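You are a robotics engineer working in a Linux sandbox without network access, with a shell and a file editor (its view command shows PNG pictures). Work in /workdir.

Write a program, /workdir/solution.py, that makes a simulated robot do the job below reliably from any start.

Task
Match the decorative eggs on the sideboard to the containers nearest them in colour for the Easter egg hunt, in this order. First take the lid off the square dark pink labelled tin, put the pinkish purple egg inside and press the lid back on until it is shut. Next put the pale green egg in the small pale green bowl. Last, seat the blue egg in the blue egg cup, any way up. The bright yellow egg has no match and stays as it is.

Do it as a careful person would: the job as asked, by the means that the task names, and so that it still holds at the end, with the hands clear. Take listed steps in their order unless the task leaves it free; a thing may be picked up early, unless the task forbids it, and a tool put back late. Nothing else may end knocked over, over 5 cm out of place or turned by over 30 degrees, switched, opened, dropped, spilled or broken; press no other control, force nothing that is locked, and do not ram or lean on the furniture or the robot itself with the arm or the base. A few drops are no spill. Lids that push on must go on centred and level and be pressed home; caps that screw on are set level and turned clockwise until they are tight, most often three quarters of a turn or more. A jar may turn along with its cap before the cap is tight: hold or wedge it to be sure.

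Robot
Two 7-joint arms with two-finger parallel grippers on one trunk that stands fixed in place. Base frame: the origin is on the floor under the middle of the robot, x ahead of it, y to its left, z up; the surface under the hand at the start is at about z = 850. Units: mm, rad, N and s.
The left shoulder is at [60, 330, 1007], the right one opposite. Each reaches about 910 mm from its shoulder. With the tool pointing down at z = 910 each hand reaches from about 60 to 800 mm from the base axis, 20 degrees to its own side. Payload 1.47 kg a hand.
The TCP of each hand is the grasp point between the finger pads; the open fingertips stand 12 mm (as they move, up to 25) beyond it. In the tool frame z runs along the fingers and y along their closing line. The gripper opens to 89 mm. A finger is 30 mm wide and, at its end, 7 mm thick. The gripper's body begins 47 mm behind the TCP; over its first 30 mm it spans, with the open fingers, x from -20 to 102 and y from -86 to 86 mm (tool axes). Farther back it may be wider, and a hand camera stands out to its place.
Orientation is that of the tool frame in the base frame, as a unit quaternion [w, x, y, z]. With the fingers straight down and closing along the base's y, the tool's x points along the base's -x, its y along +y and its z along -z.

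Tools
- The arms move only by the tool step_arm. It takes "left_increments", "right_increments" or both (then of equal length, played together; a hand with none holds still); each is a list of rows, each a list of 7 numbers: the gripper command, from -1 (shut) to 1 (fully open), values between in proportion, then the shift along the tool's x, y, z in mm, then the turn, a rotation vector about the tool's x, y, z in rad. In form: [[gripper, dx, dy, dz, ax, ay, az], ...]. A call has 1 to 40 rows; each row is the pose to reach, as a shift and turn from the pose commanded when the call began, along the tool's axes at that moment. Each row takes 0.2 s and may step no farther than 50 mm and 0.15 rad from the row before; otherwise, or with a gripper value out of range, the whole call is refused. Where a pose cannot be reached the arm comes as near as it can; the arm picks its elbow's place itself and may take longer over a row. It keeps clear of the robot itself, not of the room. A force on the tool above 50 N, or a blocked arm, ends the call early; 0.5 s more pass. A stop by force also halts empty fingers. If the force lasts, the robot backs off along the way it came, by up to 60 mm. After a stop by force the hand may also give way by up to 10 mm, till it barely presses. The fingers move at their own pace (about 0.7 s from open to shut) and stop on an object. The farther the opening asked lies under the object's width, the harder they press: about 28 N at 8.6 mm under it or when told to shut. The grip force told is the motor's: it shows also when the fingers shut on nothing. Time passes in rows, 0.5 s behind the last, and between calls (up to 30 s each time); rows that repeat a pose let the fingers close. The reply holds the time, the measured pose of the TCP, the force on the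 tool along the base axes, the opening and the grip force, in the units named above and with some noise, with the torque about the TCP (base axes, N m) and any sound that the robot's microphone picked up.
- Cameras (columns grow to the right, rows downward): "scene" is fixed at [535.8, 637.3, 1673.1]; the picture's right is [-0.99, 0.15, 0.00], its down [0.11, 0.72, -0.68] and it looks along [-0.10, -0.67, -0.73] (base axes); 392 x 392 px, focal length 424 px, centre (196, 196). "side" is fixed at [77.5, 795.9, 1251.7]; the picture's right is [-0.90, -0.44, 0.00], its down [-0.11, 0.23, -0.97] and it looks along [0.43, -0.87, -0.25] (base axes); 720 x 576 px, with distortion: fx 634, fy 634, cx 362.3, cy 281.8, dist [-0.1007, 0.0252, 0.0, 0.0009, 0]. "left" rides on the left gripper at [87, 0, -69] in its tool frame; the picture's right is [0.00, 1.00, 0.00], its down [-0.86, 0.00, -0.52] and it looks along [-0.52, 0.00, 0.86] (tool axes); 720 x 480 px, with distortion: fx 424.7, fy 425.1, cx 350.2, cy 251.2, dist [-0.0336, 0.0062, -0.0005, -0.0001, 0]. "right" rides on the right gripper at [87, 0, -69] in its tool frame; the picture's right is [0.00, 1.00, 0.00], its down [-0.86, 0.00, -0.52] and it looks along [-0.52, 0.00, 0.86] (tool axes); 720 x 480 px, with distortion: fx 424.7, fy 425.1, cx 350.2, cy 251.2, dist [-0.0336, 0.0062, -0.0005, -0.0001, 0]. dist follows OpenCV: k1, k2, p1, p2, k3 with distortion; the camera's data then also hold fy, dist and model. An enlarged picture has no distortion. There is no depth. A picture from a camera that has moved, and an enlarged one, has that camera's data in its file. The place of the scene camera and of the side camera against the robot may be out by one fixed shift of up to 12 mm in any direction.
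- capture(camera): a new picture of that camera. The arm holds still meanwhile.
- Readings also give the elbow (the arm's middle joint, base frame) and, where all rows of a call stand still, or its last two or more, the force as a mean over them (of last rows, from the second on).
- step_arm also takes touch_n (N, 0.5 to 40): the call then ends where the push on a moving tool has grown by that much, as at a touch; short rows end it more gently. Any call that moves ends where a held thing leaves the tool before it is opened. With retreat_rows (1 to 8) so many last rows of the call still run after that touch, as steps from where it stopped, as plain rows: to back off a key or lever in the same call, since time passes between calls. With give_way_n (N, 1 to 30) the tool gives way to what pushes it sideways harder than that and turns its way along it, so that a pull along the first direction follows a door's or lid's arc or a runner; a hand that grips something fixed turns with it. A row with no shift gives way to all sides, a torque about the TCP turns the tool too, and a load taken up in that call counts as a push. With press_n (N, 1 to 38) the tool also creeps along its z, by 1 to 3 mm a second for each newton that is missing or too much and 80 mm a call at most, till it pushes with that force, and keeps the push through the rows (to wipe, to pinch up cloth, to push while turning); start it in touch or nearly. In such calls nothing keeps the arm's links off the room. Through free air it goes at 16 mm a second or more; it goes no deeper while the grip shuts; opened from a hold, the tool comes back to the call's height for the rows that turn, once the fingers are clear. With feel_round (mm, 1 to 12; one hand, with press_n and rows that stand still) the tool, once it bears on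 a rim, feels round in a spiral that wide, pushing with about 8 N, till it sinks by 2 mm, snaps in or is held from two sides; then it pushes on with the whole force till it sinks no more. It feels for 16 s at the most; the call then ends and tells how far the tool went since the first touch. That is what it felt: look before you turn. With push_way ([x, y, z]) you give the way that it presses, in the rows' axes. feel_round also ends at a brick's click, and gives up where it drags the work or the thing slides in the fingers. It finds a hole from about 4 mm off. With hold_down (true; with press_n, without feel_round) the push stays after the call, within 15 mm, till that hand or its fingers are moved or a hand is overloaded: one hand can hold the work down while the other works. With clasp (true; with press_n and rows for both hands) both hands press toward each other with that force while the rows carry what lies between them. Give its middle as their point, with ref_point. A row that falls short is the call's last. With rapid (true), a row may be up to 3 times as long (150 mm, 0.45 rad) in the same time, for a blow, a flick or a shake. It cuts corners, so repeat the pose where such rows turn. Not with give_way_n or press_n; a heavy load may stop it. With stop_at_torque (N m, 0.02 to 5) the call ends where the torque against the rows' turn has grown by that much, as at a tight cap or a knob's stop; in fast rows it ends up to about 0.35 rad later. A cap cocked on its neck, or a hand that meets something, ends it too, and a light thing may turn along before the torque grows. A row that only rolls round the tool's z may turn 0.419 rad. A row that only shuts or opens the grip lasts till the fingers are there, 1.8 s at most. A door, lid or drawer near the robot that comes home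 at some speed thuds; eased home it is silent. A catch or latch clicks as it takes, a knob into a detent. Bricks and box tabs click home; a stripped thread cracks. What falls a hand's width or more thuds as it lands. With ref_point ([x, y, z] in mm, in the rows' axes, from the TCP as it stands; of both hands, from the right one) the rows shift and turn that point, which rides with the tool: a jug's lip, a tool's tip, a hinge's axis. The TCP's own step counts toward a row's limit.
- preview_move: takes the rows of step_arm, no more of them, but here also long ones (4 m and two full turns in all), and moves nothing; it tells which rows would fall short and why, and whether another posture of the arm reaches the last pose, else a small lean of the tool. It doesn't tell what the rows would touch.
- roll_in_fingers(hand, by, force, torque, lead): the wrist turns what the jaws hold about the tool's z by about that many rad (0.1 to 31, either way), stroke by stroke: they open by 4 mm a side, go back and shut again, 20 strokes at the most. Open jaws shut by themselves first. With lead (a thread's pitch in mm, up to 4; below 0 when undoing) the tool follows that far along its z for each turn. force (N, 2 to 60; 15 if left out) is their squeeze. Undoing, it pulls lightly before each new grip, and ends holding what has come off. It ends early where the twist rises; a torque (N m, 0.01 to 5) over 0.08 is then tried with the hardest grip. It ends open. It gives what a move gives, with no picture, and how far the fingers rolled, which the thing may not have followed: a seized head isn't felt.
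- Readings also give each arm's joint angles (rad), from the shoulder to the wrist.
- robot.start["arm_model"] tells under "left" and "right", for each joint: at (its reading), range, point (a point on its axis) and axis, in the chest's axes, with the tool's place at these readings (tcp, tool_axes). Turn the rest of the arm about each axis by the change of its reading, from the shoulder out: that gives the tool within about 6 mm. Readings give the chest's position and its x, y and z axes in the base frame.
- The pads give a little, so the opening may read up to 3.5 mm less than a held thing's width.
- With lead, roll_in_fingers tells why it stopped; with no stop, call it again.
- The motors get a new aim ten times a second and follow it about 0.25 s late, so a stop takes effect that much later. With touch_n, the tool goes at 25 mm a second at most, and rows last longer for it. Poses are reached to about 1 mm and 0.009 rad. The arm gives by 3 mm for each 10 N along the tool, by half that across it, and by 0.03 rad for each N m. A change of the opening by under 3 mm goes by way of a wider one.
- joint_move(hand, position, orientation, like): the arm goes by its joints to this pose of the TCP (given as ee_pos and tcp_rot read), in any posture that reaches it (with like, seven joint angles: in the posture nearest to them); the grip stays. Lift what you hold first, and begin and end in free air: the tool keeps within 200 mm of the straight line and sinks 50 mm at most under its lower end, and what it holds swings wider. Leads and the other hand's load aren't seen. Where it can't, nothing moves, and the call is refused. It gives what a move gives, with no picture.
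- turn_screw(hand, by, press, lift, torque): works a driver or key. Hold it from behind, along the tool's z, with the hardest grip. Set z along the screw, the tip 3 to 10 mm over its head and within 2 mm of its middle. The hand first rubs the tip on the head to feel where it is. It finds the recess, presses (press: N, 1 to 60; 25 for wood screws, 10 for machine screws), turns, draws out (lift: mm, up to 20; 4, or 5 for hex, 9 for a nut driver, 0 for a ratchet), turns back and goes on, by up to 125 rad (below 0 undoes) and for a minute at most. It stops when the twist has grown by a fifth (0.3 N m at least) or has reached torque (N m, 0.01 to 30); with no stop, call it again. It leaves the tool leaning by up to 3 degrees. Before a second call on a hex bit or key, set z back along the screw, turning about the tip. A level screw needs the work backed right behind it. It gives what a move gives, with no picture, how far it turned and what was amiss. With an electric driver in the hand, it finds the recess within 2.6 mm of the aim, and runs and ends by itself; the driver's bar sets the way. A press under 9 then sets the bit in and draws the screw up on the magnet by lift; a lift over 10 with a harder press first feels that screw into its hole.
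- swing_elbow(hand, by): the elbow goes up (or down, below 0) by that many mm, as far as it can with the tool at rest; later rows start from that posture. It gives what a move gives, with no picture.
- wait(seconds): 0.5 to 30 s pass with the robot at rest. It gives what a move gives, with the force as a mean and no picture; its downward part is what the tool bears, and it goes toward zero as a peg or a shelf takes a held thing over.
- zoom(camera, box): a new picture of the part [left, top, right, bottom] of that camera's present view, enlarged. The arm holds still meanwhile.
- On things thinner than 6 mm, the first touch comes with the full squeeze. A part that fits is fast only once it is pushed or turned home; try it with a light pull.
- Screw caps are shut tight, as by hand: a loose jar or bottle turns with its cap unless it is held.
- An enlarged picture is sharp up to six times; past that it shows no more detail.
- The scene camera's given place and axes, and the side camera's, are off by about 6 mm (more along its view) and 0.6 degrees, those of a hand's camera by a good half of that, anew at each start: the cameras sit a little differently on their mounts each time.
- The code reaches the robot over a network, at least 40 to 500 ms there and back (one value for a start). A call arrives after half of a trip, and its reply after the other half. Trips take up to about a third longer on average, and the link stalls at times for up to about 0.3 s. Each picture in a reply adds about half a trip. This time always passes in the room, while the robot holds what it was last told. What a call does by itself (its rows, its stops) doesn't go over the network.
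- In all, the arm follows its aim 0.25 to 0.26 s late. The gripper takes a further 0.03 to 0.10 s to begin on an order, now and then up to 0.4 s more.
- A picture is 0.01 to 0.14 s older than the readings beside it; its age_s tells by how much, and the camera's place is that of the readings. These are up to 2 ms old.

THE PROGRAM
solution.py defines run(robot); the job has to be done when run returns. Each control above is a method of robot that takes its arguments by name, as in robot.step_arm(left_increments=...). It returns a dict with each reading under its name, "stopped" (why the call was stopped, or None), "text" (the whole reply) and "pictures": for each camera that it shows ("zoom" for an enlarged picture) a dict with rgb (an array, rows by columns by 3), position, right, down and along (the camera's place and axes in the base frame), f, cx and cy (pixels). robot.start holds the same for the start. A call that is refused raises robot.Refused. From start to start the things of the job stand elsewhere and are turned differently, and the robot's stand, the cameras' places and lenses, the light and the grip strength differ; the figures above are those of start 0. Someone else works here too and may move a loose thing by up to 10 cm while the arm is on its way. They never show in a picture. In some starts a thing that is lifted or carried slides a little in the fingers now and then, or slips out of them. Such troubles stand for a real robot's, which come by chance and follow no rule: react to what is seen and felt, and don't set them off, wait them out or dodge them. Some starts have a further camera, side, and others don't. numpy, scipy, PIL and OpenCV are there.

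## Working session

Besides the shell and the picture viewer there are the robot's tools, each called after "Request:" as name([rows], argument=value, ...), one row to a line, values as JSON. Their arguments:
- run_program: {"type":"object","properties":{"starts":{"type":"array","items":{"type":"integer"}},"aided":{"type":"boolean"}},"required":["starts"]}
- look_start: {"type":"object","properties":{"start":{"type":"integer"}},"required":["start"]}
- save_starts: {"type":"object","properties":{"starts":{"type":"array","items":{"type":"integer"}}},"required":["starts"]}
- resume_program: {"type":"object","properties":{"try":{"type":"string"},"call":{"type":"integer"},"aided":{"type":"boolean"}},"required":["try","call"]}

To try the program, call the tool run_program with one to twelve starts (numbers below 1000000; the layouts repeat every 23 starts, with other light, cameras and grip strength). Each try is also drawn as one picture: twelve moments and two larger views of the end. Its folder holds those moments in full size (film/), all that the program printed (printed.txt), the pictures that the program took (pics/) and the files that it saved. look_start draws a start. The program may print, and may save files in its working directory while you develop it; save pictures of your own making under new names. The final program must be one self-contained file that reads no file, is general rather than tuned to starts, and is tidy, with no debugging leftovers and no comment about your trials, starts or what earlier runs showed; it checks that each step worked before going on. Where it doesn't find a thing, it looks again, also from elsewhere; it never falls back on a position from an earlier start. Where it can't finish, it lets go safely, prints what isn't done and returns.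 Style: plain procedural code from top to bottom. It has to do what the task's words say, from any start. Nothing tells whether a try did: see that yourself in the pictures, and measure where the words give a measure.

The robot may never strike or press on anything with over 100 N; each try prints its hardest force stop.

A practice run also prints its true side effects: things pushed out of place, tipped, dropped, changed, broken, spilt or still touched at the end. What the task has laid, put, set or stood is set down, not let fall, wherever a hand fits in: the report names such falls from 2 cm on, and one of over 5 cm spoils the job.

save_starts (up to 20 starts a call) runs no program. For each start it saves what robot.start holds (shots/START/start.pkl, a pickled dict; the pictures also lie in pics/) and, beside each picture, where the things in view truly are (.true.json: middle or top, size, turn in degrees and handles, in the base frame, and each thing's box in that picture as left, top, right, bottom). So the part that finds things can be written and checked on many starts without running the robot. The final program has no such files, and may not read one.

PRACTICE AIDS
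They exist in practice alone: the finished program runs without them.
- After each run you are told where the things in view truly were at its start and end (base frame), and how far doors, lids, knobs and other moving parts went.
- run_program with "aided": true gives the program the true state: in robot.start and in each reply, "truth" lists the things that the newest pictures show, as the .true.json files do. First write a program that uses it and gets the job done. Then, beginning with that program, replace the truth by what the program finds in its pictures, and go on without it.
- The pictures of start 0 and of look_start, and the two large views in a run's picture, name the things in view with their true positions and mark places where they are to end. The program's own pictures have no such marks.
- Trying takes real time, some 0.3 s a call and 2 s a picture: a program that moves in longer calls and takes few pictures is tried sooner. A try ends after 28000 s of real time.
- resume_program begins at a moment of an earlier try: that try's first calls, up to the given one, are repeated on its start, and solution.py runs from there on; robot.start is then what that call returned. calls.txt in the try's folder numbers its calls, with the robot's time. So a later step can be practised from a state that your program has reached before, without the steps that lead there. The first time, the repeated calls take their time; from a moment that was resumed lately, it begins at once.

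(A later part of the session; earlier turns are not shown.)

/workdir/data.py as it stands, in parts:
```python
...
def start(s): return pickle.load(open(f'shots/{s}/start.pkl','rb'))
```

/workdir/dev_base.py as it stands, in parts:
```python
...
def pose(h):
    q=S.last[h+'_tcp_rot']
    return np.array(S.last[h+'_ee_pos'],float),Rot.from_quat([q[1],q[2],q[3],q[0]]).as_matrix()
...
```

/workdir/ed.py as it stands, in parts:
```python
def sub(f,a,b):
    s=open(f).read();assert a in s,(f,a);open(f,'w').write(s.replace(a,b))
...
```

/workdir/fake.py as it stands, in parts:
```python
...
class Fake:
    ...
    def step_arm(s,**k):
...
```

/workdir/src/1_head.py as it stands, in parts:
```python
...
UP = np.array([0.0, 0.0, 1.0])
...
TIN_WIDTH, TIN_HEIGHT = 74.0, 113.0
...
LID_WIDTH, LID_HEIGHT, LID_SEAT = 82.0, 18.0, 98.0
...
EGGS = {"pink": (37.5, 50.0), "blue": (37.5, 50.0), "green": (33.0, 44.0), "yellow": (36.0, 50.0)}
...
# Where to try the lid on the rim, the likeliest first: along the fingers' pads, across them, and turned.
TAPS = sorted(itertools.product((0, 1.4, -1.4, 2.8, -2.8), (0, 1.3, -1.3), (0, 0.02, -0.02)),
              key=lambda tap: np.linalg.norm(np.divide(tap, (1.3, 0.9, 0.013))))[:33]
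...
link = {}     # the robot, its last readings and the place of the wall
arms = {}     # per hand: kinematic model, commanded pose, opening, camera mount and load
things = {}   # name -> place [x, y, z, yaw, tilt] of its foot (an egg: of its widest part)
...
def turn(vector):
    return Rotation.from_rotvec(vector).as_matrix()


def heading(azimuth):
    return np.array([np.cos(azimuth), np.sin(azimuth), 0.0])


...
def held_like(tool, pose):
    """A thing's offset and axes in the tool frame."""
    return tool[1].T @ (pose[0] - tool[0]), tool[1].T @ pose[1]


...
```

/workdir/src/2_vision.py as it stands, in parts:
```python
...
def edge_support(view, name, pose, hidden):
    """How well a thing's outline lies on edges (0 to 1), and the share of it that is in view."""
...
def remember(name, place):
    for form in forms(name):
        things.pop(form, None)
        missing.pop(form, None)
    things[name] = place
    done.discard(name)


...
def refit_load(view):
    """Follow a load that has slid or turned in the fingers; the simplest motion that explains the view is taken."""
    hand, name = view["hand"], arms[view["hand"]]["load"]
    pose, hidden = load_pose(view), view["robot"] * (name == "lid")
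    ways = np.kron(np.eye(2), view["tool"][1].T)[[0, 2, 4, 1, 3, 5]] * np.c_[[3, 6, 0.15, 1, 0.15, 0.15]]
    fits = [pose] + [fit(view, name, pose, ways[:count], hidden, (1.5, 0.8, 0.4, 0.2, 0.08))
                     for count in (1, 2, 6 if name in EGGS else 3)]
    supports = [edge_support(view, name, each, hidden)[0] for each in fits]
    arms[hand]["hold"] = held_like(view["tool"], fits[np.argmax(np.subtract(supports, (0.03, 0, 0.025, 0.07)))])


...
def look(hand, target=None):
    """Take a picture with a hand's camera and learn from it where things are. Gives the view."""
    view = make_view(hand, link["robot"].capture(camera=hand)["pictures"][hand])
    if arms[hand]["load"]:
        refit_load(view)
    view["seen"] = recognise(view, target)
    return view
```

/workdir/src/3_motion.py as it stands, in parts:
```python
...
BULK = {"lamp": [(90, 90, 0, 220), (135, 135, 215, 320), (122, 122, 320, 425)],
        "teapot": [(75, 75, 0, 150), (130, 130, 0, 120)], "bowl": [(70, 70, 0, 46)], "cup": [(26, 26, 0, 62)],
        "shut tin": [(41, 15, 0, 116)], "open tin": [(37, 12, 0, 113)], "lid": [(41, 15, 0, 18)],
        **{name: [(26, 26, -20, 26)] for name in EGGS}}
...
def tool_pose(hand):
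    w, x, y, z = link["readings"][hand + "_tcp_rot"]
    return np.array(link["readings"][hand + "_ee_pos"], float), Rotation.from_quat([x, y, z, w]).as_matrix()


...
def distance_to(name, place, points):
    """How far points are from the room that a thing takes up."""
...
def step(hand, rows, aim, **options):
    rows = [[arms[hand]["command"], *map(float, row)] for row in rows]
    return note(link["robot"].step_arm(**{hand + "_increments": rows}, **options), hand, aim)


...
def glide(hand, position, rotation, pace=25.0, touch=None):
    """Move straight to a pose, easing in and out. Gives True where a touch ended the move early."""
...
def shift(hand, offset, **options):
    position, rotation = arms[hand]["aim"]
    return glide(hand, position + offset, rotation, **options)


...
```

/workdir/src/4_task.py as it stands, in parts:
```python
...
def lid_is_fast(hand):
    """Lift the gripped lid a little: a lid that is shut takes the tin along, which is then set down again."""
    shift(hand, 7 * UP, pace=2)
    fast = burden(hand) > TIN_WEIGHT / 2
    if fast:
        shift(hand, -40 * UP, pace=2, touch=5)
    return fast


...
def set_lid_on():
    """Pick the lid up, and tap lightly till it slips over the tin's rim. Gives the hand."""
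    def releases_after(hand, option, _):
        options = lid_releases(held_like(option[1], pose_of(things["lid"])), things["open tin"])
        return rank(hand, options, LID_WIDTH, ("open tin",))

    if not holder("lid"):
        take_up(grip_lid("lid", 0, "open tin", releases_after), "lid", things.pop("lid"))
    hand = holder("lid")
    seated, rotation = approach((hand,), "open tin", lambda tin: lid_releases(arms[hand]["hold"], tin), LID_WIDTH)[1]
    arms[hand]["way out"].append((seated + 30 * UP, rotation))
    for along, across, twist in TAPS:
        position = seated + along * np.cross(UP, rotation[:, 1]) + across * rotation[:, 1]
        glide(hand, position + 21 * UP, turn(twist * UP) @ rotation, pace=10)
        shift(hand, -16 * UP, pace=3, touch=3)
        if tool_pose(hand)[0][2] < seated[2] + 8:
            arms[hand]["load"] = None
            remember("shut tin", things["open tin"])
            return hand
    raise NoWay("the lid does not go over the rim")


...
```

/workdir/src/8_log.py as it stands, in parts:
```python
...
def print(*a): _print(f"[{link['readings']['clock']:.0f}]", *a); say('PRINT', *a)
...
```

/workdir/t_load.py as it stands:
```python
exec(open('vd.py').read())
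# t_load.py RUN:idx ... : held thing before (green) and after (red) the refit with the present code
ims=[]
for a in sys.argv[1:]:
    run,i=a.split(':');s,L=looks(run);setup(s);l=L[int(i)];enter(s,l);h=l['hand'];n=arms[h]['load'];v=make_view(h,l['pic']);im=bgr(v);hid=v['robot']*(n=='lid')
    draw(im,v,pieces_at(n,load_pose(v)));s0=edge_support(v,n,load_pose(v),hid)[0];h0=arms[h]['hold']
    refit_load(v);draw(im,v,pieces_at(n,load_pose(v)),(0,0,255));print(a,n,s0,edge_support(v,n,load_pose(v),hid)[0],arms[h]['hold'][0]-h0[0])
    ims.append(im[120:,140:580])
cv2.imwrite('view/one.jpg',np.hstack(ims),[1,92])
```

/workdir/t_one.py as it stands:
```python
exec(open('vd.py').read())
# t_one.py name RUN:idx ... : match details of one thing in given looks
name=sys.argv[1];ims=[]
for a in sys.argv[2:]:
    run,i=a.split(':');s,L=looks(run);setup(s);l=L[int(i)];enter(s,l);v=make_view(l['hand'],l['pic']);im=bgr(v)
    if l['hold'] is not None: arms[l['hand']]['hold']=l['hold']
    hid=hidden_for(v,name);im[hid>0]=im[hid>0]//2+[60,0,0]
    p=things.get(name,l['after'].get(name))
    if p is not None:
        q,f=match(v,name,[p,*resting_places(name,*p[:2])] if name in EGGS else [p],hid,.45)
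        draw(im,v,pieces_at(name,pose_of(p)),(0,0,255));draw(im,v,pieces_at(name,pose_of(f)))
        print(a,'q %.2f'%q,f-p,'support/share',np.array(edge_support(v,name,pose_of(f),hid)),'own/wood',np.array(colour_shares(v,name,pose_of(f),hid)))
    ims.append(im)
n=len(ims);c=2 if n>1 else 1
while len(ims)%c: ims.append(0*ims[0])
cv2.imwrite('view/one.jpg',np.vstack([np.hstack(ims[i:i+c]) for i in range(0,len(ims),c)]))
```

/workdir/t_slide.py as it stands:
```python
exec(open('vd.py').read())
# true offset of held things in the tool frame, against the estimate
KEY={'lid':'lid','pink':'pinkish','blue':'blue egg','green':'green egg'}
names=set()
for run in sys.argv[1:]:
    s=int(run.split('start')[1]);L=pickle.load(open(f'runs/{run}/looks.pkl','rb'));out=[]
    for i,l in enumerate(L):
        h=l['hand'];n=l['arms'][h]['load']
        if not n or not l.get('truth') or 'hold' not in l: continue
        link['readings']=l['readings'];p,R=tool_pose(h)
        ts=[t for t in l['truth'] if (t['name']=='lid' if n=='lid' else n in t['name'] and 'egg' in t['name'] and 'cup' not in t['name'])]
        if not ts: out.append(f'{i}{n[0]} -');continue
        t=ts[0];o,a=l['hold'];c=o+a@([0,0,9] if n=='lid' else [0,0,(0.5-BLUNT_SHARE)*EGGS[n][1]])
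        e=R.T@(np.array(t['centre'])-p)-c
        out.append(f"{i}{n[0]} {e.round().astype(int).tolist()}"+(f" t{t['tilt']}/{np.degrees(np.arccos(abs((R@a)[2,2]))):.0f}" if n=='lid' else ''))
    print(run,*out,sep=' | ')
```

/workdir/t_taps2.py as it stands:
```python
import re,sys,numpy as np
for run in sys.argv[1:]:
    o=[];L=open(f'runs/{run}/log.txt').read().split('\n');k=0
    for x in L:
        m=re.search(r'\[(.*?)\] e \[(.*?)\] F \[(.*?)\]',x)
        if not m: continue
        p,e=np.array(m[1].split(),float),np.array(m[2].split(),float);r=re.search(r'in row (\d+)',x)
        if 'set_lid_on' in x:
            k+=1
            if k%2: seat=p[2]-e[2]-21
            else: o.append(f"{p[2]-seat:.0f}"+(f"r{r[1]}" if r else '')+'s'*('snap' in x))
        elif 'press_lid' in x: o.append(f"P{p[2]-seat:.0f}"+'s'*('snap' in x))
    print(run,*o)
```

View /workdir/view/one.jpg

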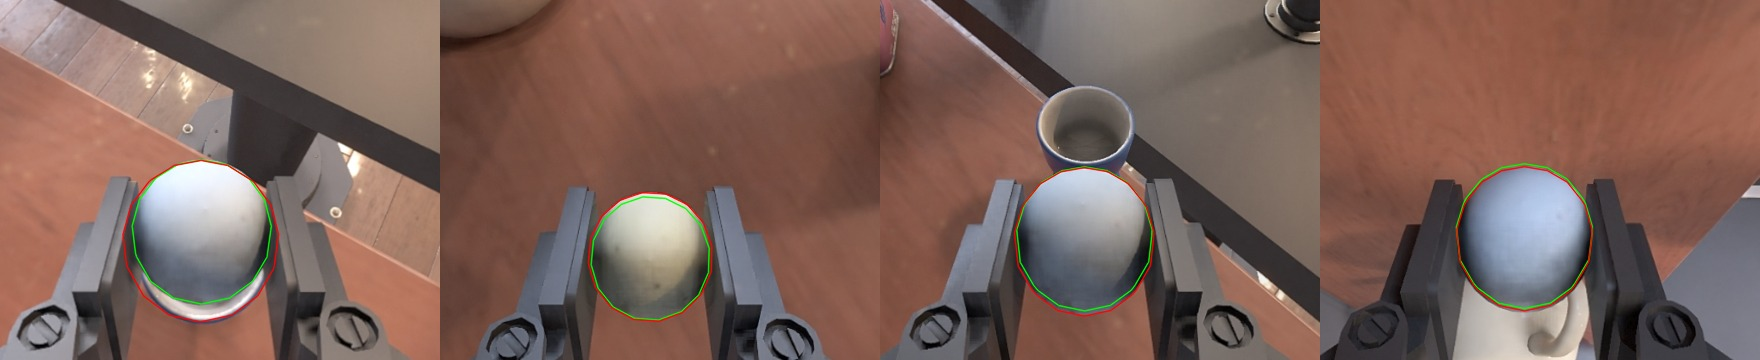

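```bash
cd /workdir && python - <<'E'
from ed import *
sub(V,'''    supports = [edge_support(view, name, each, hidden)[0] for each in fits]
    arms[hand]["hold"] = held_like(view["tool"], fits[np.argmax(np.subtract(supports, (0.03, 0, 0.025, 0.07)))])
''','''    # An egg slides out of the fingers, never into them.
    supports = [edge_support(view, name, each, hidden)[0] - doubt
                - (name in EGGS and (each[0] - pose[0]) @ view["tool"][1][:, 2] < -1.5)
                for each, doubt in zip(fits, (0.03, 0, 0.025, 0.07))]
    arms[hand]["hold"] = held_like(view["tool"], fits[np.argmax(supports)])
''')
sub(V,'''    if arms[hand]["load"]:
        refit_load(view)''','''    if arms[hand]["load"] and not arms[hand]["way out"]:
        refit_load(view)''')
sub(T,'''    shift(hand, 7 * UP, pace=2)
    fast''','''    glide(hand, tool_pose(hand)[0] + 7 * UP, arms[hand]["aim"][1], pace=2)
    fast''')
sub(T,'''    for along, across, twist in TAPS:
        position = seated + along * np.cross(UP, rotation[:, 1]) + across * rotation[:, 1]
        glide(hand, position + 21 * UP, turn(twist * UP) @ rotation, pace=10)
        shift(hand, -16 * UP, pace=3, touch=3)
        if tool_pose(hand)[0][2] < seated[2] + 8:
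            arms[hand]["load"] = None
            remember("shut tin", things["open tin"])
            return hand
''','''    rim = TIN_HEIGHT - LID_SEAT + 1   # where the lid meets the rim; higher once it has slid in the fingers
    for along, across, twist in TAPS:
        position = seated + along * np.cross(UP, rotation[:, 1]) + across * rotation[:, 1]
        glide(hand, position + (rim + 5) * UP, turn(twist * UP) @ rotation, pace=10)
        shift(hand, -16 * UP, pace=3, touch=3)
        height = tool_pose(hand)[0][2] - seated[2]
        if height < rim - 8:
            arms[hand]["load"] = None
            remember("shut tin", things["open tin"])
            return hand
        rim = np.clip(height, rim, 26)
''')
sub(H,'(0, 1.4, -1.4, 2.8, -2.8)','(0, -1.4, 1.4, -2.8, 2.8)')
sub('t_taps2.py','if k%2: seat=p[2]-e[2]-21','if k==1: seat=p[2]-e[2]-21\n            elif k%2: pass')
E
cat > src/7_chaos.py <<'E'


# ---- development only: stand-ins for a moved thing and for a slip
CH = {}
def prepare(robot, _f=prepare):
    _f(robot); g = np.random.default_rng(int(abs(robot.start['right_joint angles'][0] * 1e3 + robot.start['left_ee_pos'][2] * 10 + robot.start['pictures']['left']['f'] * 100)))
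    CH.update(g=g, move=list(g.choice(['pink', 'blue', 'green', 'cup', 'bowl', 'shut tin', 'open tin', 'lid'], CHAOS_MOVES, replace=False)),
              slip=g.choice(CHAOS_SLIP) if CHAOS_SLIP else None, count=int(g.integers(1, 4)))
def approach(hands, name, *a, _f=approach):
    if name in CH['move'] and name in things:
        CH['move'].remove(name); g = CH['g']; r = BULK[name][0][0]
        for _ in range(200):
            p = things[name].copy(); p[:2] += g.uniform(30, 100) * heading(g.uniform(0, 7))[:2]; p[3] += g.uniform(-.5, .5)
            if link['wall'] - 460 + r + 10 < p[0] < link['wall'] - r - 5 and all(distance_to(m, things[m], np.array([*p[:2], 865])) > r + 25 for m in things if m != name):
                print('CHAOS believed', name, p[:2] - things[name][:2]); things[name] = p; break
    return _f(hands, name, *a)
def hop(hand, goal, _f=hop):
    _f(hand, goal)
    if arms[hand]['load'] and arms[hand]['load'] == CH['slip']:
        CH['count'] -= 1
        if CH['count'] <= 0:
            print('CHAOS slip', CH['slip'], tool_pose(hand)[0]); CH['slip'] = None; c = arms[hand]['command']
            link['robot'].step_arm(**{hand + '_increments': [[min(1, c + .8), 0, 0, 0, 0, 0, 0]] * 3})
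            step(hand, np.zeros((3, 6)), arms[hand]['aim'])
E
cat > build.sh <<'E'
cd /workdir; B="src/1_head.py src/2_vision.py src/3_motion.py src/4_task.py"
case $1 in final) cat $B;; log) cat $B src/8_log.py;; chaos) cat $B src/8_log.py; echo "CHAOS_MOVES, CHAOS_SLIP = $2, $3"; cat src/7_chaos.py;; esac > solution.py
E
bash build.sh chaos 3 None && python -c "import solution"
```

```text
(no output)
```

Request:
run_program(starts=[22,11,110,111,112,113,114,115,116,117], aided=true)

```text
start 22: the program ran to its end; ended at 338 s after 163 calls; force stops 0; side effects: none; picture: runs/023_start22/film.png
truly, at the start (base frame, mm): tea tin middle [477.0, -136.0, 906.0], turned 66.0 degrees; decorative egg middle [443.0, 200.0, 868.0], turned 180.0 degrees; decorative egg middle [600.0, -182.0, 872.0], turned 108.0 degrees; small bowl middle [684.0, 158.0, 873.0], turned -88.0 degrees; decorative egg middle [513.0, 100.0, 868.0], turned 180.0 degrees; egg cup middle [539.0, -25.0, 881.0], turned -9.0 degrees; lid middle [477.0, -136.0, 957.0], turned 66.0 degrees; table lamp switch middle [494.0, -420.0, 942.0], slid to -0.0 (shut 0.0, open 2.0); table lamp middle [578.0, -420.0, 1060.0], turned -90.0 degrees
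truly, at the end (base frame, mm): tea tin middle [477.0, -135.0, 906.0], turned 66.0 degrees; decorative egg middle [462.0, -135.0, 872.0], turned -148.0 degrees; decorative egg middle [681.0, 135.0, 873.0], turned -152.0 degrees; small bowl middle [684.0, 158.0, 873.0], turned -88.0 degrees; decorative egg middle [537.0, -26.0, 905.0], turned 59.0 degrees; egg cup middle [539.0, -25.0, 881.0], turned -9.0 degrees; lid middle [477.0, -135.0, 957.0], turned 156.0 degrees
truly, parts that move: table lamp switch slides from 0 (shut) to 2 (open) mm: -0 at the start, -0 to -0 on the way, -0 at the end; top right sideboard drawer slides from 0 (shut) to 338 (open) mm: 0 at the start, 0 to 0 on the way, 0 at the end; right sideboard door turns from 0 (shut) to 108 (open) degrees: 0 at the start, 0 to 0 on the way, 0 at the end; top left sideboard drawer slides from 0 (shut) to 338 (open) mm: 0 at the start, 0 to 0 on the way, 0 at the end
[122] CHAOS believed lid [  5.8 -56.7]
[130] moved lid 57
[210] CHAOS believed green [-30.8  -1.4]
[253] CHAOS believed bowl [-43.5   7.6]
[256] moved bowl 46
[336] The job is done.
[336] cpu 58 calls 163 taps 2

start 11: the program ran to its end; ended at 311 s after 146 calls; force stops 0; side effects: none; picture: runs/023_start11/film.png
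truly, at the start (base frame, mm): tea tin middle [479.0, -124.0, 906.0], turned -163.0 degrees; decorative egg middle [443.0, 250.0, 868.0], turned 180.0 degrees; decorative egg middle [629.0, -172.0, 872.0], turned -145.0 degrees; small bowl middle [691.0, 191.0, 873.0], turned -59.0 degrees; decorative egg middle [513.0, 150.0, 868.0], turned 180.0 degrees; egg cup middle [608.0, 2.0, 881.0], turned 81.0 degrees; lid middle [479.0, -124.0, 957.0], turned -163.0 degrees; teapot lid middle [536.0, 447.0, 979.0], turned -120.0 degrees
truly, at the end (base frame, mm): tea tin middle [481.0, -125.0, 906.0], turned -162.0 degrees; decorative egg middle [473.0, -119.0, 872.0], turned 154.0 degrees; decorative egg middle [715.0, 183.0, 873.0], turned -111.0 degrees; small bowl middle [691.0, 191.0, 873.0], turned -59.0 degrees; decorative egg middle [609.0, 1.0, 905.0], turned 174.0 degrees; egg cup middle [608.0, 2.0, 881.0], turned 81.0 degrees; lid middle [481.0, -125.0, 957.0], turned 108.0 degrees; table lamp switch middle [494.0, -370.0, 942.0], slid to -0.0 (shut 0.0, open 2.0)
truly, parts that move: table lamp switch slides from 0 (shut) to 2 (open) mm: -0 at the start, -0 to -0 on the way, -0 at the end; top right sideboard drawer slides from 0 (shut) to 338 (open) mm: 0 at the start, 0 to 0 on the way, 0 at the end; top left sideboard drawer slides from 0 (shut) to 338 (open) mm: 0 at the start, 0 to 0 on the way, 0 at the end
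[108] CHAOS believed open tin [16.8 41.7]
[113] moved open tin 45
[219] CHAOS believed bowl [-30.2  23.2]
[223] moved bowl 41
[275] CHAOS believed cup [-70.2  20.8]
[282] moved cup 73
[310] The job is done.
[310] cpu 55 calls 146 taps 2

start 110: the program ran to its end; ended at 304 s after 152 calls; force stops 0; side effects: none; picture: runs/023_start110/film.png
truly, at the start (base frame, mm): tea tin middle [416.0, -147.0, 906.0], turned -110.0 degrees; decorative egg middle [393.0, 200.0, 868.0], turned -180.0 degrees; decorative egg middle [547.0, -213.0, 872.0], turned 101.0 degrees; small bowl middle [596.0, 120.0, 873.0], turned 177.0 degrees; decorative egg middle [463.0, 100.0, 868.0], turned -180.0 degrees; egg cup middle [545.0, -10.0, 881.0], turned -72.0 degrees; lid middle [416.0, -147.0, 957.0], turned -110.0 degrees; table lamp switch middle [444.0, -420.0, 942.0], slid to -0.0 (shut 0.0, open 2.0)
truly, at the end (base frame, mm): tea tin middle [417.0, -147.0, 906.0], turned -110.0 degrees; decorative egg middle [411.0, -145.0, 872.0], turned -163.0 degrees; decorative egg middle [597.0, 95.0, 873.0], turned 172.0 degrees; small bowl middle [596.0, 120.0, 873.0], turned 177.0 degrees; decorative egg middle [545.0, -12.0, 906.0], turned 165.0 degrees; egg cup middle [545.0, -10.0, 881.0], turned -72.0 degrees; lid middle [417.0, -147.0, 957.0], turned -110.0 degrees; teapot lid middle [486.0, 397.0, 979.0], turned -120.0 degrees; table lamp switch middle [444.0, -420.0, 942.0], slid to -0.0 (shut 0.0, open 2.0)
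truly, parts that move: table lamp switch slides from 0 (shut) to 2 (open) mm: -0 at the start, -0 to -0 on the way, -0 at the end; top right sideboard drawer slides from 0 (shut) to 338 (open) mm: 0 at the start, 0 to 0 on the way, 0 at the end; top left sideboard drawer slides from 0 (shut) to 338 (open) mm: 0 at the start, 0 to 0 on the way, 0 at the end
[6] CHAOS believed shut tin [-64.4  53.9]
[94] CHAOS believed pink [-7.8 50. ]
[106] moved pink 50
[201] CHAOS believed green [ -6.4 -35.2]
[217] moved green 37
[303] The job is done.
[303] cpu 64 calls 152 taps 3

start 111: the program ran to its end; ended at 320 s after 146 calls; force stops 0; side effects: none; picture: runs/023_start111/film.png
truly, at the start (base frame, mm): tea tin middle [407.0, -115.0, 906.0], turned 69.0 degrees; decorative egg middle [343.0, 200.0, 868.0], turned 180.0 degrees; decorative egg middle [567.0, -221.0, 872.0], turned 42.0 degrees; small bowl middle [543.0, 170.0, 873.0], turned 180.0 degrees; decorative egg middle [413.0, 100.0, 868.0], turned 180.0 degrees; egg cup middle [293.0, -8.0, 881.0], turned -161.0 degrees; lid middle [407.0, -115.0, 957.0], turned 69.0 degrees; table lamp switch middle [394.0, -420.0, 942.0], slid to -0.0 (shut 0.0, open 2.0); table lamp middle [478.0, -420.0, 1060.0], turned -90.0 degrees; teapot lid middle [436.0, 397.0, 979.0], turned -120.0 degrees; decorative egg middle [603.0, 10.0, 875.0], turned 180.0 degrees
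truly, at the end (base frame, mm): tea tin middle [408.0, -116.0, 906.0], turned 69.0 degrees; decorative egg middle [416.0, -119.0, 872.0], turned 120.0 degrees; decorative egg middle [549.0, 144.0, 874.0], turned 20.0 degrees; small bowl middle [543.0, 170.0, 873.0], turned 180.0 degrees; decorative egg middle [293.0, -8.0, 904.0], turned 153.0 degrees; egg cup middle [293.0, -8.0, 881.0], turned -161.0 degrees; lid middle [408.0, -116.0, 957.0], turned 69.0 degrees; teapot lid middle [436.0, 397.0, 979.0], turned -120.0 degrees; table lamp switch middle [394.0, -420.0, 942.0], slid to -0.0 (shut 0.0, open 2.0)
truly, parts that move: table lamp switch slides from 0 (shut) to 2 (open) mm: -0 at the start, -0 to -0 on the way, -0 at the end; top right sideboard drawer slides from 0 (shut) to 338 (open) mm: 0 at the start, 0 to 0 on the way, 0 at the end; top left sideboard drawer slides from 0 (shut) to 338 (open) mm: 0 at the start, 0 to 0 on the way, 0 at the end
[84] CHAOS believed pink [42.2  9.6]
[98] moved pink 43
[228] CHAOS believed bowl [  5.4 -43.8]
[233] moved bowl 42
[285] slid blue hold [-9.1 -0.  25.9] d [-9.7 -0.  13.3] [-0.  0. -0.]
[285] CHAOS believed cup [-8.8 80.6]
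[288] slid blue hold [-9.9  0.3 28. ] d [-0.8  0.3  2.1] [  0.4 -12.8  -2.3]
[318] The job is done.
[318] cpu 60 calls 146 taps 1

start 112: the program ran to its end; ended at 344 s after 169 calls; force stops 0; side effects: none; picture: runs/023_start112/film.png
truly, at the start (base frame, mm): tea tin middle [372.0, -190.0, 906.0], turned 28.0 degrees; decorative egg middle [393.0, 200.0, 868.0], turned 180.0 degrees; decorative egg middle [582.0, -16.0, 872.0], turned 107.0 degrees; small bowl middle [610.0, 157.0, 873.0], turned -98.0 degrees; decorative egg middle [463.0, 100.0, 868.0], turned 180.0 degrees; egg cup middle [327.0, 86.0, 881.0], turned -27.0 degrees; lid middle [372.0, -190.0, 957.0], turned 28.0 degrees; teapot lid middle [486.0, 397.0, 979.0], turned -120.0 degrees; teapot middle [488.0, 400.0, 909.0], turned -120.0 degrees
truly, at the end (base frame, mm): tea tin middle [372.0, -191.0, 906.0], turned 29.0 degrees; decorative egg middle [367.0, -189.0, 872.0], turned 57.0 degrees; decorative egg middle [606.0, 182.0, 873.0], turned 166.0 degrees; small bowl middle [610.0, 157.0, 873.0], turned -98.0 degrees; decorative egg middle [328.0, 87.0, 905.0], turned -14.0 degrees; egg cup middle [327.0, 86.0, 881.0], turned -27.0 degrees; lid middle [372.0, -191.0, 957.0], turned 30.0 degrees; teapot lid middle [486.0, 397.0, 979.0], turned -120.0 degrees; table lamp switch middle [444.0, -420.0, 942.0], slid to -0.0 (shut 0.0, open 2.0)
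truly, parts that move: table lamp switch slides from 0 (shut) to 2 (open) mm: -0 at the start, -0 to -0 on the way, -0 at the end; top right sideboard drawer slides from 0 (shut) to 338 (open) mm: 0 at the start, 0 to 0 on the way, 0 at the end; top left sideboard drawer slides from 0 (shut) to 338 (open) mm: 0 at the start, 0 to 0 on the way, 0 at the end
[7] CHAOS believed shut tin [41.8 -4.5]
[19] moved shut tin 42
[121] slid pink hold [-10.4   0.   18.2] d [-10.6   0.    0. ] [ 0. -0.  0.]
[241] CHAOS believed bowl [ 8.6 57.1]
[244] moved bowl 57
[295] CHAOS believed cup [44.9 18.5]
[343] The job is done.
[343] cpu 58 calls 169 taps 6

start 113: the program ran to its end; ended at 266 s after 151 calls; force stops 0; side effects: none; picture: runs/023_start113/film.png
truly, at the start (base frame, mm): tea tin middle [381.0, -122.0, 906.0], turned -82.0 degrees; decorative egg middle [393.0, 200.0, 868.0], turned 180.0 degrees; decorative egg middle [493.0, -38.0, 872.0], turned 142.0 degrees; small bowl middle [660.0, 133.0, 873.0], turned -24.0 degrees; decorative egg middle [463.0, 100.0, 868.0], turned 180.0 degrees; egg cup middle [336.0, -243.0, 881.0], turned -138.0 degrees; lid middle [381.0, -122.0, 957.0], turned -82.0 degrees; table lamp switch middle [444.0, -420.0, 942.0], slid to -0.0 (shut 0.0, open 2.0); teapot lid middle [486.0, 397.0, 979.0], turned -120.0 degrees; table lamp middle [528.0, -420.0, 1060.0], turned -90.0 degrees; teapot middle [488.0, 400.0, 909.0], turned -120.0 degrees; decorative egg middle [653.0, 10.0, 875.0], turned 180.0 degrees
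truly, at the end (base frame, mm): tea tin middle [381.0, -121.0, 906.0], turned -81.0 degrees; decorative egg middle [371.0, -113.0, 872.0], turned 158.0 degrees; decorative egg middle [664.0, 157.0, 873.0], turned 147.0 degrees; small bowl middle [660.0, 133.0, 873.0], turned -24.0 degrees; decorative egg middle [338.0, -245.0, 906.0], turned -121.0 degrees; egg cup middle [336.0, -243.0, 881.0], turned -138.0 degrees; lid middle [381.0, -121.0, 957.0], turned 99.0 degrees; teapot lid middle [486.0, 397.0, 979.0], turned -120.0 degrees; table lamp switch middle [444.0, -420.0, 942.0], slid to -0.0 (shut 0.0, open 2.0)
truly, parts that move: table lamp switch slides from 0 (shut) to 2 (open) mm: -0 at the start, -0 to -0 on the way, -0 at the end; top right sideboard drawer slides from 0 (shut) to 338 (open) mm: 0 at the start, 0 to 0 on the way, 0 at the end; top left sideboard drawer slides from 0 (shut) to 338 (open) mm: 0 at the start, 0 to 0 on the way, 0 at the end
[5] CHAOS believed shut tin [-14.1 -33. ]
[14] moved shut tin 34
[113] CHAOS believed lid [ 53.  -52.9]
[121] moved lid 75
[192] CHAOS believed bowl [-44.1  19.2]
[195] moved bowl 51
[266] The job is done.
[266] cpu 54 calls 151 taps 2

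start 114: the program ran to its end; ended at 293 s after 168 calls; force stops 0; side effects: none; picture: runs/023_start114/film.png
truly, at the start (base frame, mm): tea tin middle [477.0, -136.0, 906.0], turned 66.0 degrees; decorative egg middle [443.0, 200.0, 868.0], turned -180.0 degrees; decorative egg middle [600.0, -182.0, 872.0], turned 108.0 degrees; small bowl middle [684.0, 158.0, 873.0], turned -88.0 degrees; decorative egg middle [513.0, 100.0, 868.0], turned -180.0 degrees; egg cup middle [539.0, -25.0, 881.0], turned -9.0 degrees; lid middle [477.0, -136.0, 957.0], turned 66.0 degrees; teapot lid middle [536.0, 397.0, 979.0], turned -120.0 degrees; table lamp switch middle [494.0, -420.0, 942.0], slid to -0.0 (shut 0.0, open 2.0); teapot middle [538.0, 400.0, 909.0], turned -120.0 degrees; table lamp middle [578.0, -420.0, 1060.0], turned -90.0 degrees
truly, at the end (base frame, mm): tea tin middle [479.0, -133.0, 906.0], turned 67.0 degrees; decorative egg middle [486.0, -124.0, 872.0], turned -161.0 degrees; decorative egg middle [658.0, 156.0, 873.0], turned -87.0 degrees; small bowl middle [684.0, 158.0, 873.0], turned -88.0 degrees; decorative egg middle [540.0, -27.0, 905.0], turned 31.0 degrees; egg cup middle [539.0, -25.0, 881.0], turned -9.0 degrees; lid middle [479.0, -133.0, 957.0], turned 66.0 degrees
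truly, parts that move: table lamp switch slides from 0 (shut) to 2 (open) mm: -0 at the start, -0 to -0 on the way, -0 at the end; top right sideboard drawer slides from 0 (shut) to 338 (open) mm: 0 at the start, 0 to 0 on the way, 0 at the end; top left sideboard drawer slides from 0 (shut) to 338 (open) mm: 0 at the start, 0 to 0 on the way, 0 at the end
[93] CHAOS believed open tin [29.1 -8.8]
[116] CHAOS believed lid [-11.5 -55.3]
[126] moved lid 57
[239] CHAOS believed cup [46.6  5.4]
strayed 0.21
strayed 0.3
[293] The job is done.
[293] cpu 56 calls 168 taps 2

start 115: the program ran to its end; ended at 261 s after 142 calls; force stops 0; side effects: none; picture: runs/023_start115/film.png
truly, at the start (base frame, mm): tea tin middle [396.0, -119.0, 906.0], turned 10.0 degrees; decorative egg middle [393.0, 250.0, 868.0], turned 180.0 degrees; decorative egg middle [633.0, -181.0, 872.0], turned 47.0 degrees; small bowl middle [625.0, 211.0, 873.0], turned -97.0 degrees; decorative egg middle [463.0, 150.0, 868.0], turned 180.0 degrees; egg cup middle [622.0, -32.0, 881.0], turned -142.0 degrees; lid middle [396.0, -119.0, 957.0], turned 10.0 degrees; table lamp switch middle [444.0, -370.0, 942.0], slid to -0.0 (shut 0.0, open 2.0); table lamp middle [528.0, -370.0, 1060.0], turned -90.0 degrees; teapot lid middle [486.0, 447.0, 979.0], turned -120.0 degrees
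truly, at the end (base frame, mm): tea tin middle [396.0, -119.0, 906.0], turned 10.0 degrees; decorative egg middle [404.0, -117.0, 872.0], turned 150.0 degrees; decorative egg middle [652.0, 208.0, 874.0], turned 77.0 degrees; small bowl middle [625.0, 211.0, 873.0], turned -97.0 degrees; decorative egg middle [623.0, -34.0, 906.0], turned 178.0 degrees; egg cup middle [622.0, -32.0, 881.0], turned -142.0 degrees; lid middle [396.0, -119.0, 957.0], turned 11.0 degrees; table lamp switch middle [444.0, -370.0, 942.0], slid to -0.0 (shut 0.0, open 2.0)
truly, parts that move: table lamp switch slides from 0 (shut) to 2 (open) mm: -0 at the start, -0 to -0 on the way, -0 at the end; top right sideboard drawer slides from 0 (shut) to 338 (open) mm: 0 at the start, 0 to 0 on the way, 0 at the end; top left sideboard drawer slides from 0 (shut) to 338 (open) mm: 0 at the start, 0 to 0 on the way, 0 at the end
[7] CHAOS believed shut tin [-20.7  36.4]
[15] moved shut tin 42
[182] CHAOS believed bowl [-36.1  30.8]
[186] moved bowl 52
[186] slid green hold [-4.6  0.  15.2] d [-4.4  0.  -0. ] [-0. -0. -0.]
[208] CHAOS believed blue [25.8 18.6]
[220] moved blue 31
[260] The job is done.
[260] cpu 59 calls 142 taps 1

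start 116: the program ran to its end; ended at 266 s after 148 calls; force stops 0; side effects: none; picture: runs/023_start116/film.png
truly, at the start (base frame, mm): tea tin middle [372.0, -86.0, 906.0], turned -179.0 degrees; decorative egg middle [393.0, 250.0, 868.0], turned -180.0 degrees; decorative egg middle [590.0, -170.0, 872.0], turned 103.0 degrees; small bowl middle [607.0, 184.0, 873.0], turned 7.0 degrees; decorative egg middle [463.0, 150.0, 868.0], turned -180.0 degrees; egg cup middle [557.0, -31.0, 881.0], turned -156.0 degrees; lid middle [372.0, -86.0, 957.0], turned -179.0 degrees; table lamp switch middle [444.0, -370.0, 942.0], slid to -0.0 (shut 0.0, open 2.0); teapot lid middle [486.0, 447.0, 979.0], turned -120.0 degrees; table lamp middle [528.0, -370.0, 1060.0], turned -90.0 degrees; decorative egg middle [653.0, 60.0, 875.0], turned -180.0 degrees
truly, at the end (base frame, mm): tea tin middle [373.0, -88.0, 906.0], turned -178.0 degrees; decorative egg middle [371.0, -75.0, 872.0], turned 144.0 degrees; decorative egg middle [611.0, 187.0, 878.0], turned 69.0 degrees; small bowl middle [607.0, 184.0, 873.0], turned 7.0 degrees; decorative egg middle [557.0, -33.0, 906.0], turned 164.0 degrees; egg cup middle [557.0, -31.0, 881.0], turned -156.0 degrees; lid middle [373.0, -88.0, 957.0], turned -88.0 degrees; table lamp switch middle [444.0, -370.0, 942.0], slid to -0.0 (shut 0.0, open 2.0)
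truly, parts that move: table lamp switch slides from 0 (shut) to 2 (open) mm: -0 at the start, -0 to -0 on the way, -0 at the end; top right sideboard drawer slides from 0 (shut) to 338 (open) mm: 0 at the start, 0 to 0 on the way, 0 at the end; top left sideboard drawer slides from 0 (shut) to 338 (open) mm: 0 at the start, 0 to 0 on the way, 0 at the end
[6] CHAOS believed shut tin [-19.4  93.3]
[12] moved shut tin 96
[57] slid lid hold [-3.5  0.  16.9] d [-3.1  0.   0. ] [-0. -0. -0.]
[97] CHAOS believed open tin [70. 25.]
[101] moved open tin 74
[193] CHAOS believed bowl [57.9 31.7]
[197] moved bowl 62
[265] The job is done.
[265] cpu 55 calls 148 taps 2

start 117: the program ran to its end; ended at 412 s after 185 calls; force stops 0; side effects: none; picture: runs/023_start117/film.png
truly, at the start (base frame, mm): tea tin middle [564.0, -181.0, 906.0], turned 112.0 degrees; decorative egg middle [343.0, 150.0, 868.0], turned 180.0 degrees; decorative egg middle [667.0, -141.0, 866.0], turned 80.0 degrees; small bowl middle [562.0, 95.0, 873.0], turned -137.0 degrees; decorative egg middle [413.0, 50.0, 868.0], turned 180.0 degrees; egg cup middle [319.0, -2.0, 881.0], turned -38.0 degrees; teapot lid middle [436.0, 347.0, 979.0], turned -120.0 degrees; lid middle [564.0, -181.0, 957.0], turned 112.0 degrees; teapot middle [438.0, 350.0, 909.0], turned -120.0 degrees; table lamp switch middle [394.0, -470.0, 942.0], slid to -0.0 (shut 0.0, open 2.0); decorative egg middle [603.0, -40.0, 875.0], turned 180.0 degrees; table lamp middle [478.0, -470.0, 1060.0], turned -90.0 degrees
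truly, at the end (base frame, mm): tea tin middle [532.0, -196.0, 906.0], turned 111.0 degrees; decorative egg middle [527.0, -189.0, 872.0], turned 153.0 degrees; decorative egg middle [555.0, 95.0, 873.0], turned 27.0 degrees; small bowl middle [562.0, 95.0, 873.0], turned -137.0 degrees; decorative egg middle [319.0, -1.0, 904.0], turned 96.0 degrees; egg cup middle [319.0, -2.0, 881.0], turned -38.0 degrees; teapot lid middle [436.0, 347.0, 979.0], turned -120.0 degrees; lid middle [532.0, -196.0, 957.0], turned -159.0 degrees; table lamp switch middle [394.0, -470.0, 942.0], slid to -0.0 (shut 0.0, open 2.0); teapot middle [438.0, 350.0, 909.0], turned -120.0 degrees
truly, parts that move: table lamp switch slides from 0 (shut) to 2 (open) mm: -0 at the start, -0 to -0 on the way, -0 at the end; kettle switch turns from 0 (shut) to 14 (open) degrees: 0 at the start, 0 to 0 on the way, 0 at the end; kettle lid turns from 0 (shut) to 82 (open) degrees: -0 at the start, -0 to -0 on the way, -0 at the end; top left sideboard drawer slides from 0 (shut) to 338 (open) mm: 0 at the start, 0 to 0 on the way, 0 at the end; top right sideboard drawer slides from 0 (shut) to 338 (open) mm: 0 at the start, 0 to 0 on the way, 0 at the end
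[151] CHAOS believed lid [-37.3  38.6]
[161] moved lid 53
[275] CHAOS believed green [-29.6   8.1]
[289] moved green 31
[327] CHAOS believed blue [-27.5  15.8]
[346] moved blue 20
[357] moved blue 17
[409] The job is done.
[409] cpu 80 calls 185 taps 1
```

```bash
cd /workdir && for s in 111 112 115 116; do grep -h "LOOK.*hold" runs/023_start$s/log.txt | cut -c1-150 | awk -v s=$s '{print s, $0}' | grep -E "d \[ *-?([3-9]|1[0-9])\.|28\. "; done; awk '/CHAOS believed blue/,/take_up/' runs/023_start117/log.txt | grep -v "park\|hop" | cut -c1-150; python t_taps2.py $(ls runs | grep '^023'); grep -h -B2 -A1 STRAYED runs/023*/log.txt | cut -c1-150
```

```text
111  165.7 LOOK 16 l take_up hold [ 3.  -0.  19.8] d [-0.5 -0.   0. ] [ 0. -0. -0.]
111  168.9 LOOK 17 l approach lamp0 open1 yell0 hold [ 3.4  0.  19.1] d [ 0.4  0.  -0.7] [-0. -0.  0.]
111  284.9 LOOK 30 l take_up bowl5 hold [-9.1 -0.  25.9] d [-9.7 -0.  13.3] [-0.  0. -0.]
111  288.5 LOOK 31 l approach bowl1 LOST cup hold [-9.9  0.3 28. ] d [-0.8  0.3  2.1] [  0.4 -12.8  -2.3]
111  288.5 LOOK 32 l overview bowl0 hold [-9.8  0.3 28. ] d [0.1 0.  0. ] [0. 0. 0.]
111  294.5 LOOK 34 l approach cup1 shut0 hold [-9.8  0.3 28. ] d [0.1 0.  0. ] [ 0. -0.  0.]
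111  299.5 LOOK 35 l set_egg_in cup0 hold [-9.8  0.3 28. ] d [0. 0. 0.] [0. 0. 0.]
112   62.8 LOOK 4 r pull_lid_off open1 hold [ 3.1 -0.  18.9] d [-0. -0.  0.] [-0. -0.  0.]
112  121.1 LOOK 10 l approach lamp0 open1 gree1 yell0 hold [-10.4   0.   18.2] d [-10.6   0.    0. ] [ 0. -0.  0.]
112  125.5 LOOK 11 l set_egg_in open1 hold [-10.4   0.   18.2] d [0. 0. 0.] [ 0. -0. -0.]
115  185.9 LOOK 23 l approach bowl MOVED 52 to [625.4 209.4] hold [-4.6  0.  15.2] d [-4.4  0.  -0. ] [-0. -0. -0.]
115  188.8 LOOK 24 l approach bowl1 yell2 hold [-4.7 -0.  15.2] d [-0.1 -0.  -0. ] [-0.  0. -0.]
115  192.7 LOOK 25 l set_egg_in bowl0 hold [-4.7 -0.  15.2] d [0. 0. 0.] [-0.  0.  0.]
116   56.6 LOOK 4 r pull_lid_off cup0 open2 hold [-3.5  0.  16.9] d [-3.1  0.   0. ] [-0. -0. -0.]
 327.0 PRINT CHAOS believed blue [-27.5  15.8]
 339.1 157 set_fingers l [ 229.9  229.5 1270.5] e [-0.1 -0.5  0.5] F [0.2 0.  0. ] w 62.1
 342.6 158 approach l [ 275.5   68.  1138.6] e [ 0.  -0.3 -0.1] F [-0.1  0.5  0.3] w 62.1
 346.1 159 approach l [378.9  86.8 961.6] e [ 0.4 -0.7  0.1] F [-0.4  0.6  0.1] w 62.1
 346.1 LOOK 38 l approach bowl0 lamp0 cup4 blue MOVED 20 to [406.3  61.1] yell6
 356.9 161 approach l [392.9  83.9 964.4] e [-0.1 -0.3  0.7] F [-0.3  0.2  1.6] w 62.1
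 356.9 LOOK 39 l approach bowl6 cup1 blue MOVED 17 to [412.5  45.5]
 367.8 163 approach l [361.8  33.9 970.4] e [ 0.3 -0.3  0.4] F [0.2 0.2 0.2] w 62.1
 370.4 164 approach l [410.7  28.2 964.9] e [-0.1 -1.1  0.2] F [ 0.6  0.  -0.5] w 62.1
 370.4 LOOK 40 l approach bowl9 teap0 cup1 blue1
 373.2 166 pick_egg l [411.4  36.4 923.4] e [-0.3  0.4  0.3] F [-0.1 -0.1  1. ] w 62.1
 376.0 167 pick_egg l [412.2  42.7 881.3] e [-0.4  0.1 -0.1] F [-0.2 -0.1  0.5] w 62.1
 377.8 168 set_fingers l [412.2  42.8 881.3] e [-0.4  0.2 -0.1] F [ 0.1 -0.1 -0.1] w 37.6
 380.1 169 withdraw l [412.1  29.  964.9] e [ 1.3 -0.3  0.2] F [ 0.4 -0.1 -0.7] w 37.6
 380.1 LOOK 41 l take_up bowl2 cup0 hold [ 1.5 -0.  13. ] d [ 1.3 -0.   0. ] [ 0. -0.  0.]
023_start11 15r6 6 P0s
023_start110 15r6 15r6 4 P0s
023_start111 5 P1s
023_start112 16r6 16r5 20r4 19r5 19r6 9 P5s
023_start113 15r6 5 P-0s
023_start114 15r6 5 P-0s
023_start115 5 P0s
023_start116 15r6 4 P0s
023_start117 5 P1 P1 P46 P25s P46
023_start22 15r7 4 P1 P1 P46 P24s P45
 242.7 133 approach l [514.7 164.3 938.7] e [-0.2 -0.1 -0. ] F [-0.8 -0.1 -0.5] w 36.8
 244.2 134 approach l [538.4 161.7 954.2] e [ 0.1 -0.5  0.1] F [-0.3 -0.6 -0.2] w 36.8
 244.2 STRAYED [0.7, -0.0, -0.13, 2.24, -0.99, 0.86, 2.16] [0.91, 0.0, -0.34, 2.24, -1.0, 0.87, 2.17]
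 245.7 135 approach l [540.5  96.6 975.9] e [-0.1 -0.5 -0.1] F [ 0.4 -0.5 -0.8] w 36.1
 245.7 STRAYED [0.65, -0.03, 0.03, 2.35, -1.65, 0.79, 2.39] [0.95, -0.03, -0.27, 2.35, -1.65, 0.8, 2.38]
 247.2 136 approach l [489.7   4.4 973.7] e [-0.2 -0.2 -0. ] F [-0.1  0.2 -0.4] w 36.1
```

```bash
cd /workdir && python t_load.py 023_start111:30 023_start112:10 023_start115:23 023_start116:4; cp view/one.jpg view/a.jpg; python t_one.py blue 023_start117:38 023_start117:39; python -c "
import cv2,numpy as np
a,b=cv2.imread('view/a.jpg'),cv2.imread('view/one.jpg');b=cv2.resize(b,(a.shape[1],b.shape[0]*a.shape[1]//b.shape[1]))
cv2.imwrite('view/one.jpg',np.vstack([a,b]))"; python t_slide.py 023_start116 2>/dev/null
```

```text
023_start111:30 blue 0.61882794 0.69141585 [-9.74 -0.   13.27]
023_start112:10 pink 0.18641476 0.42624113 [-10.62   0.     0.  ]
023_start115:23 green 0.43520957 0.5938445 [-4.37  0.   -0.  ]
023_start116:4 lid 0.22514707 0.65884596 [-3.15  0.    0.  ]
023_start117:38 q 0.57 [19.94 -0.88  2.75 -1.87 -1.57] support/share [0.64 1.  ] own/wood [1.   0.17]
023_start117:39 q 0.97 [  6.15 -15.55  -2.75   1.47   1.57] support/share [0.97 1.  ] own/wood [1. 0.]
023_start116 | 4l [0, 0, 0] t0/nan | 9p - | 10p - | 11p - | 12p - | 17l [0, 0, 0] t0/nan | 18l [-1, 0, 0] t0/nan | 23g - | 24g - | 25g - | 26g - | 31b - | 32b - | 33b -
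```

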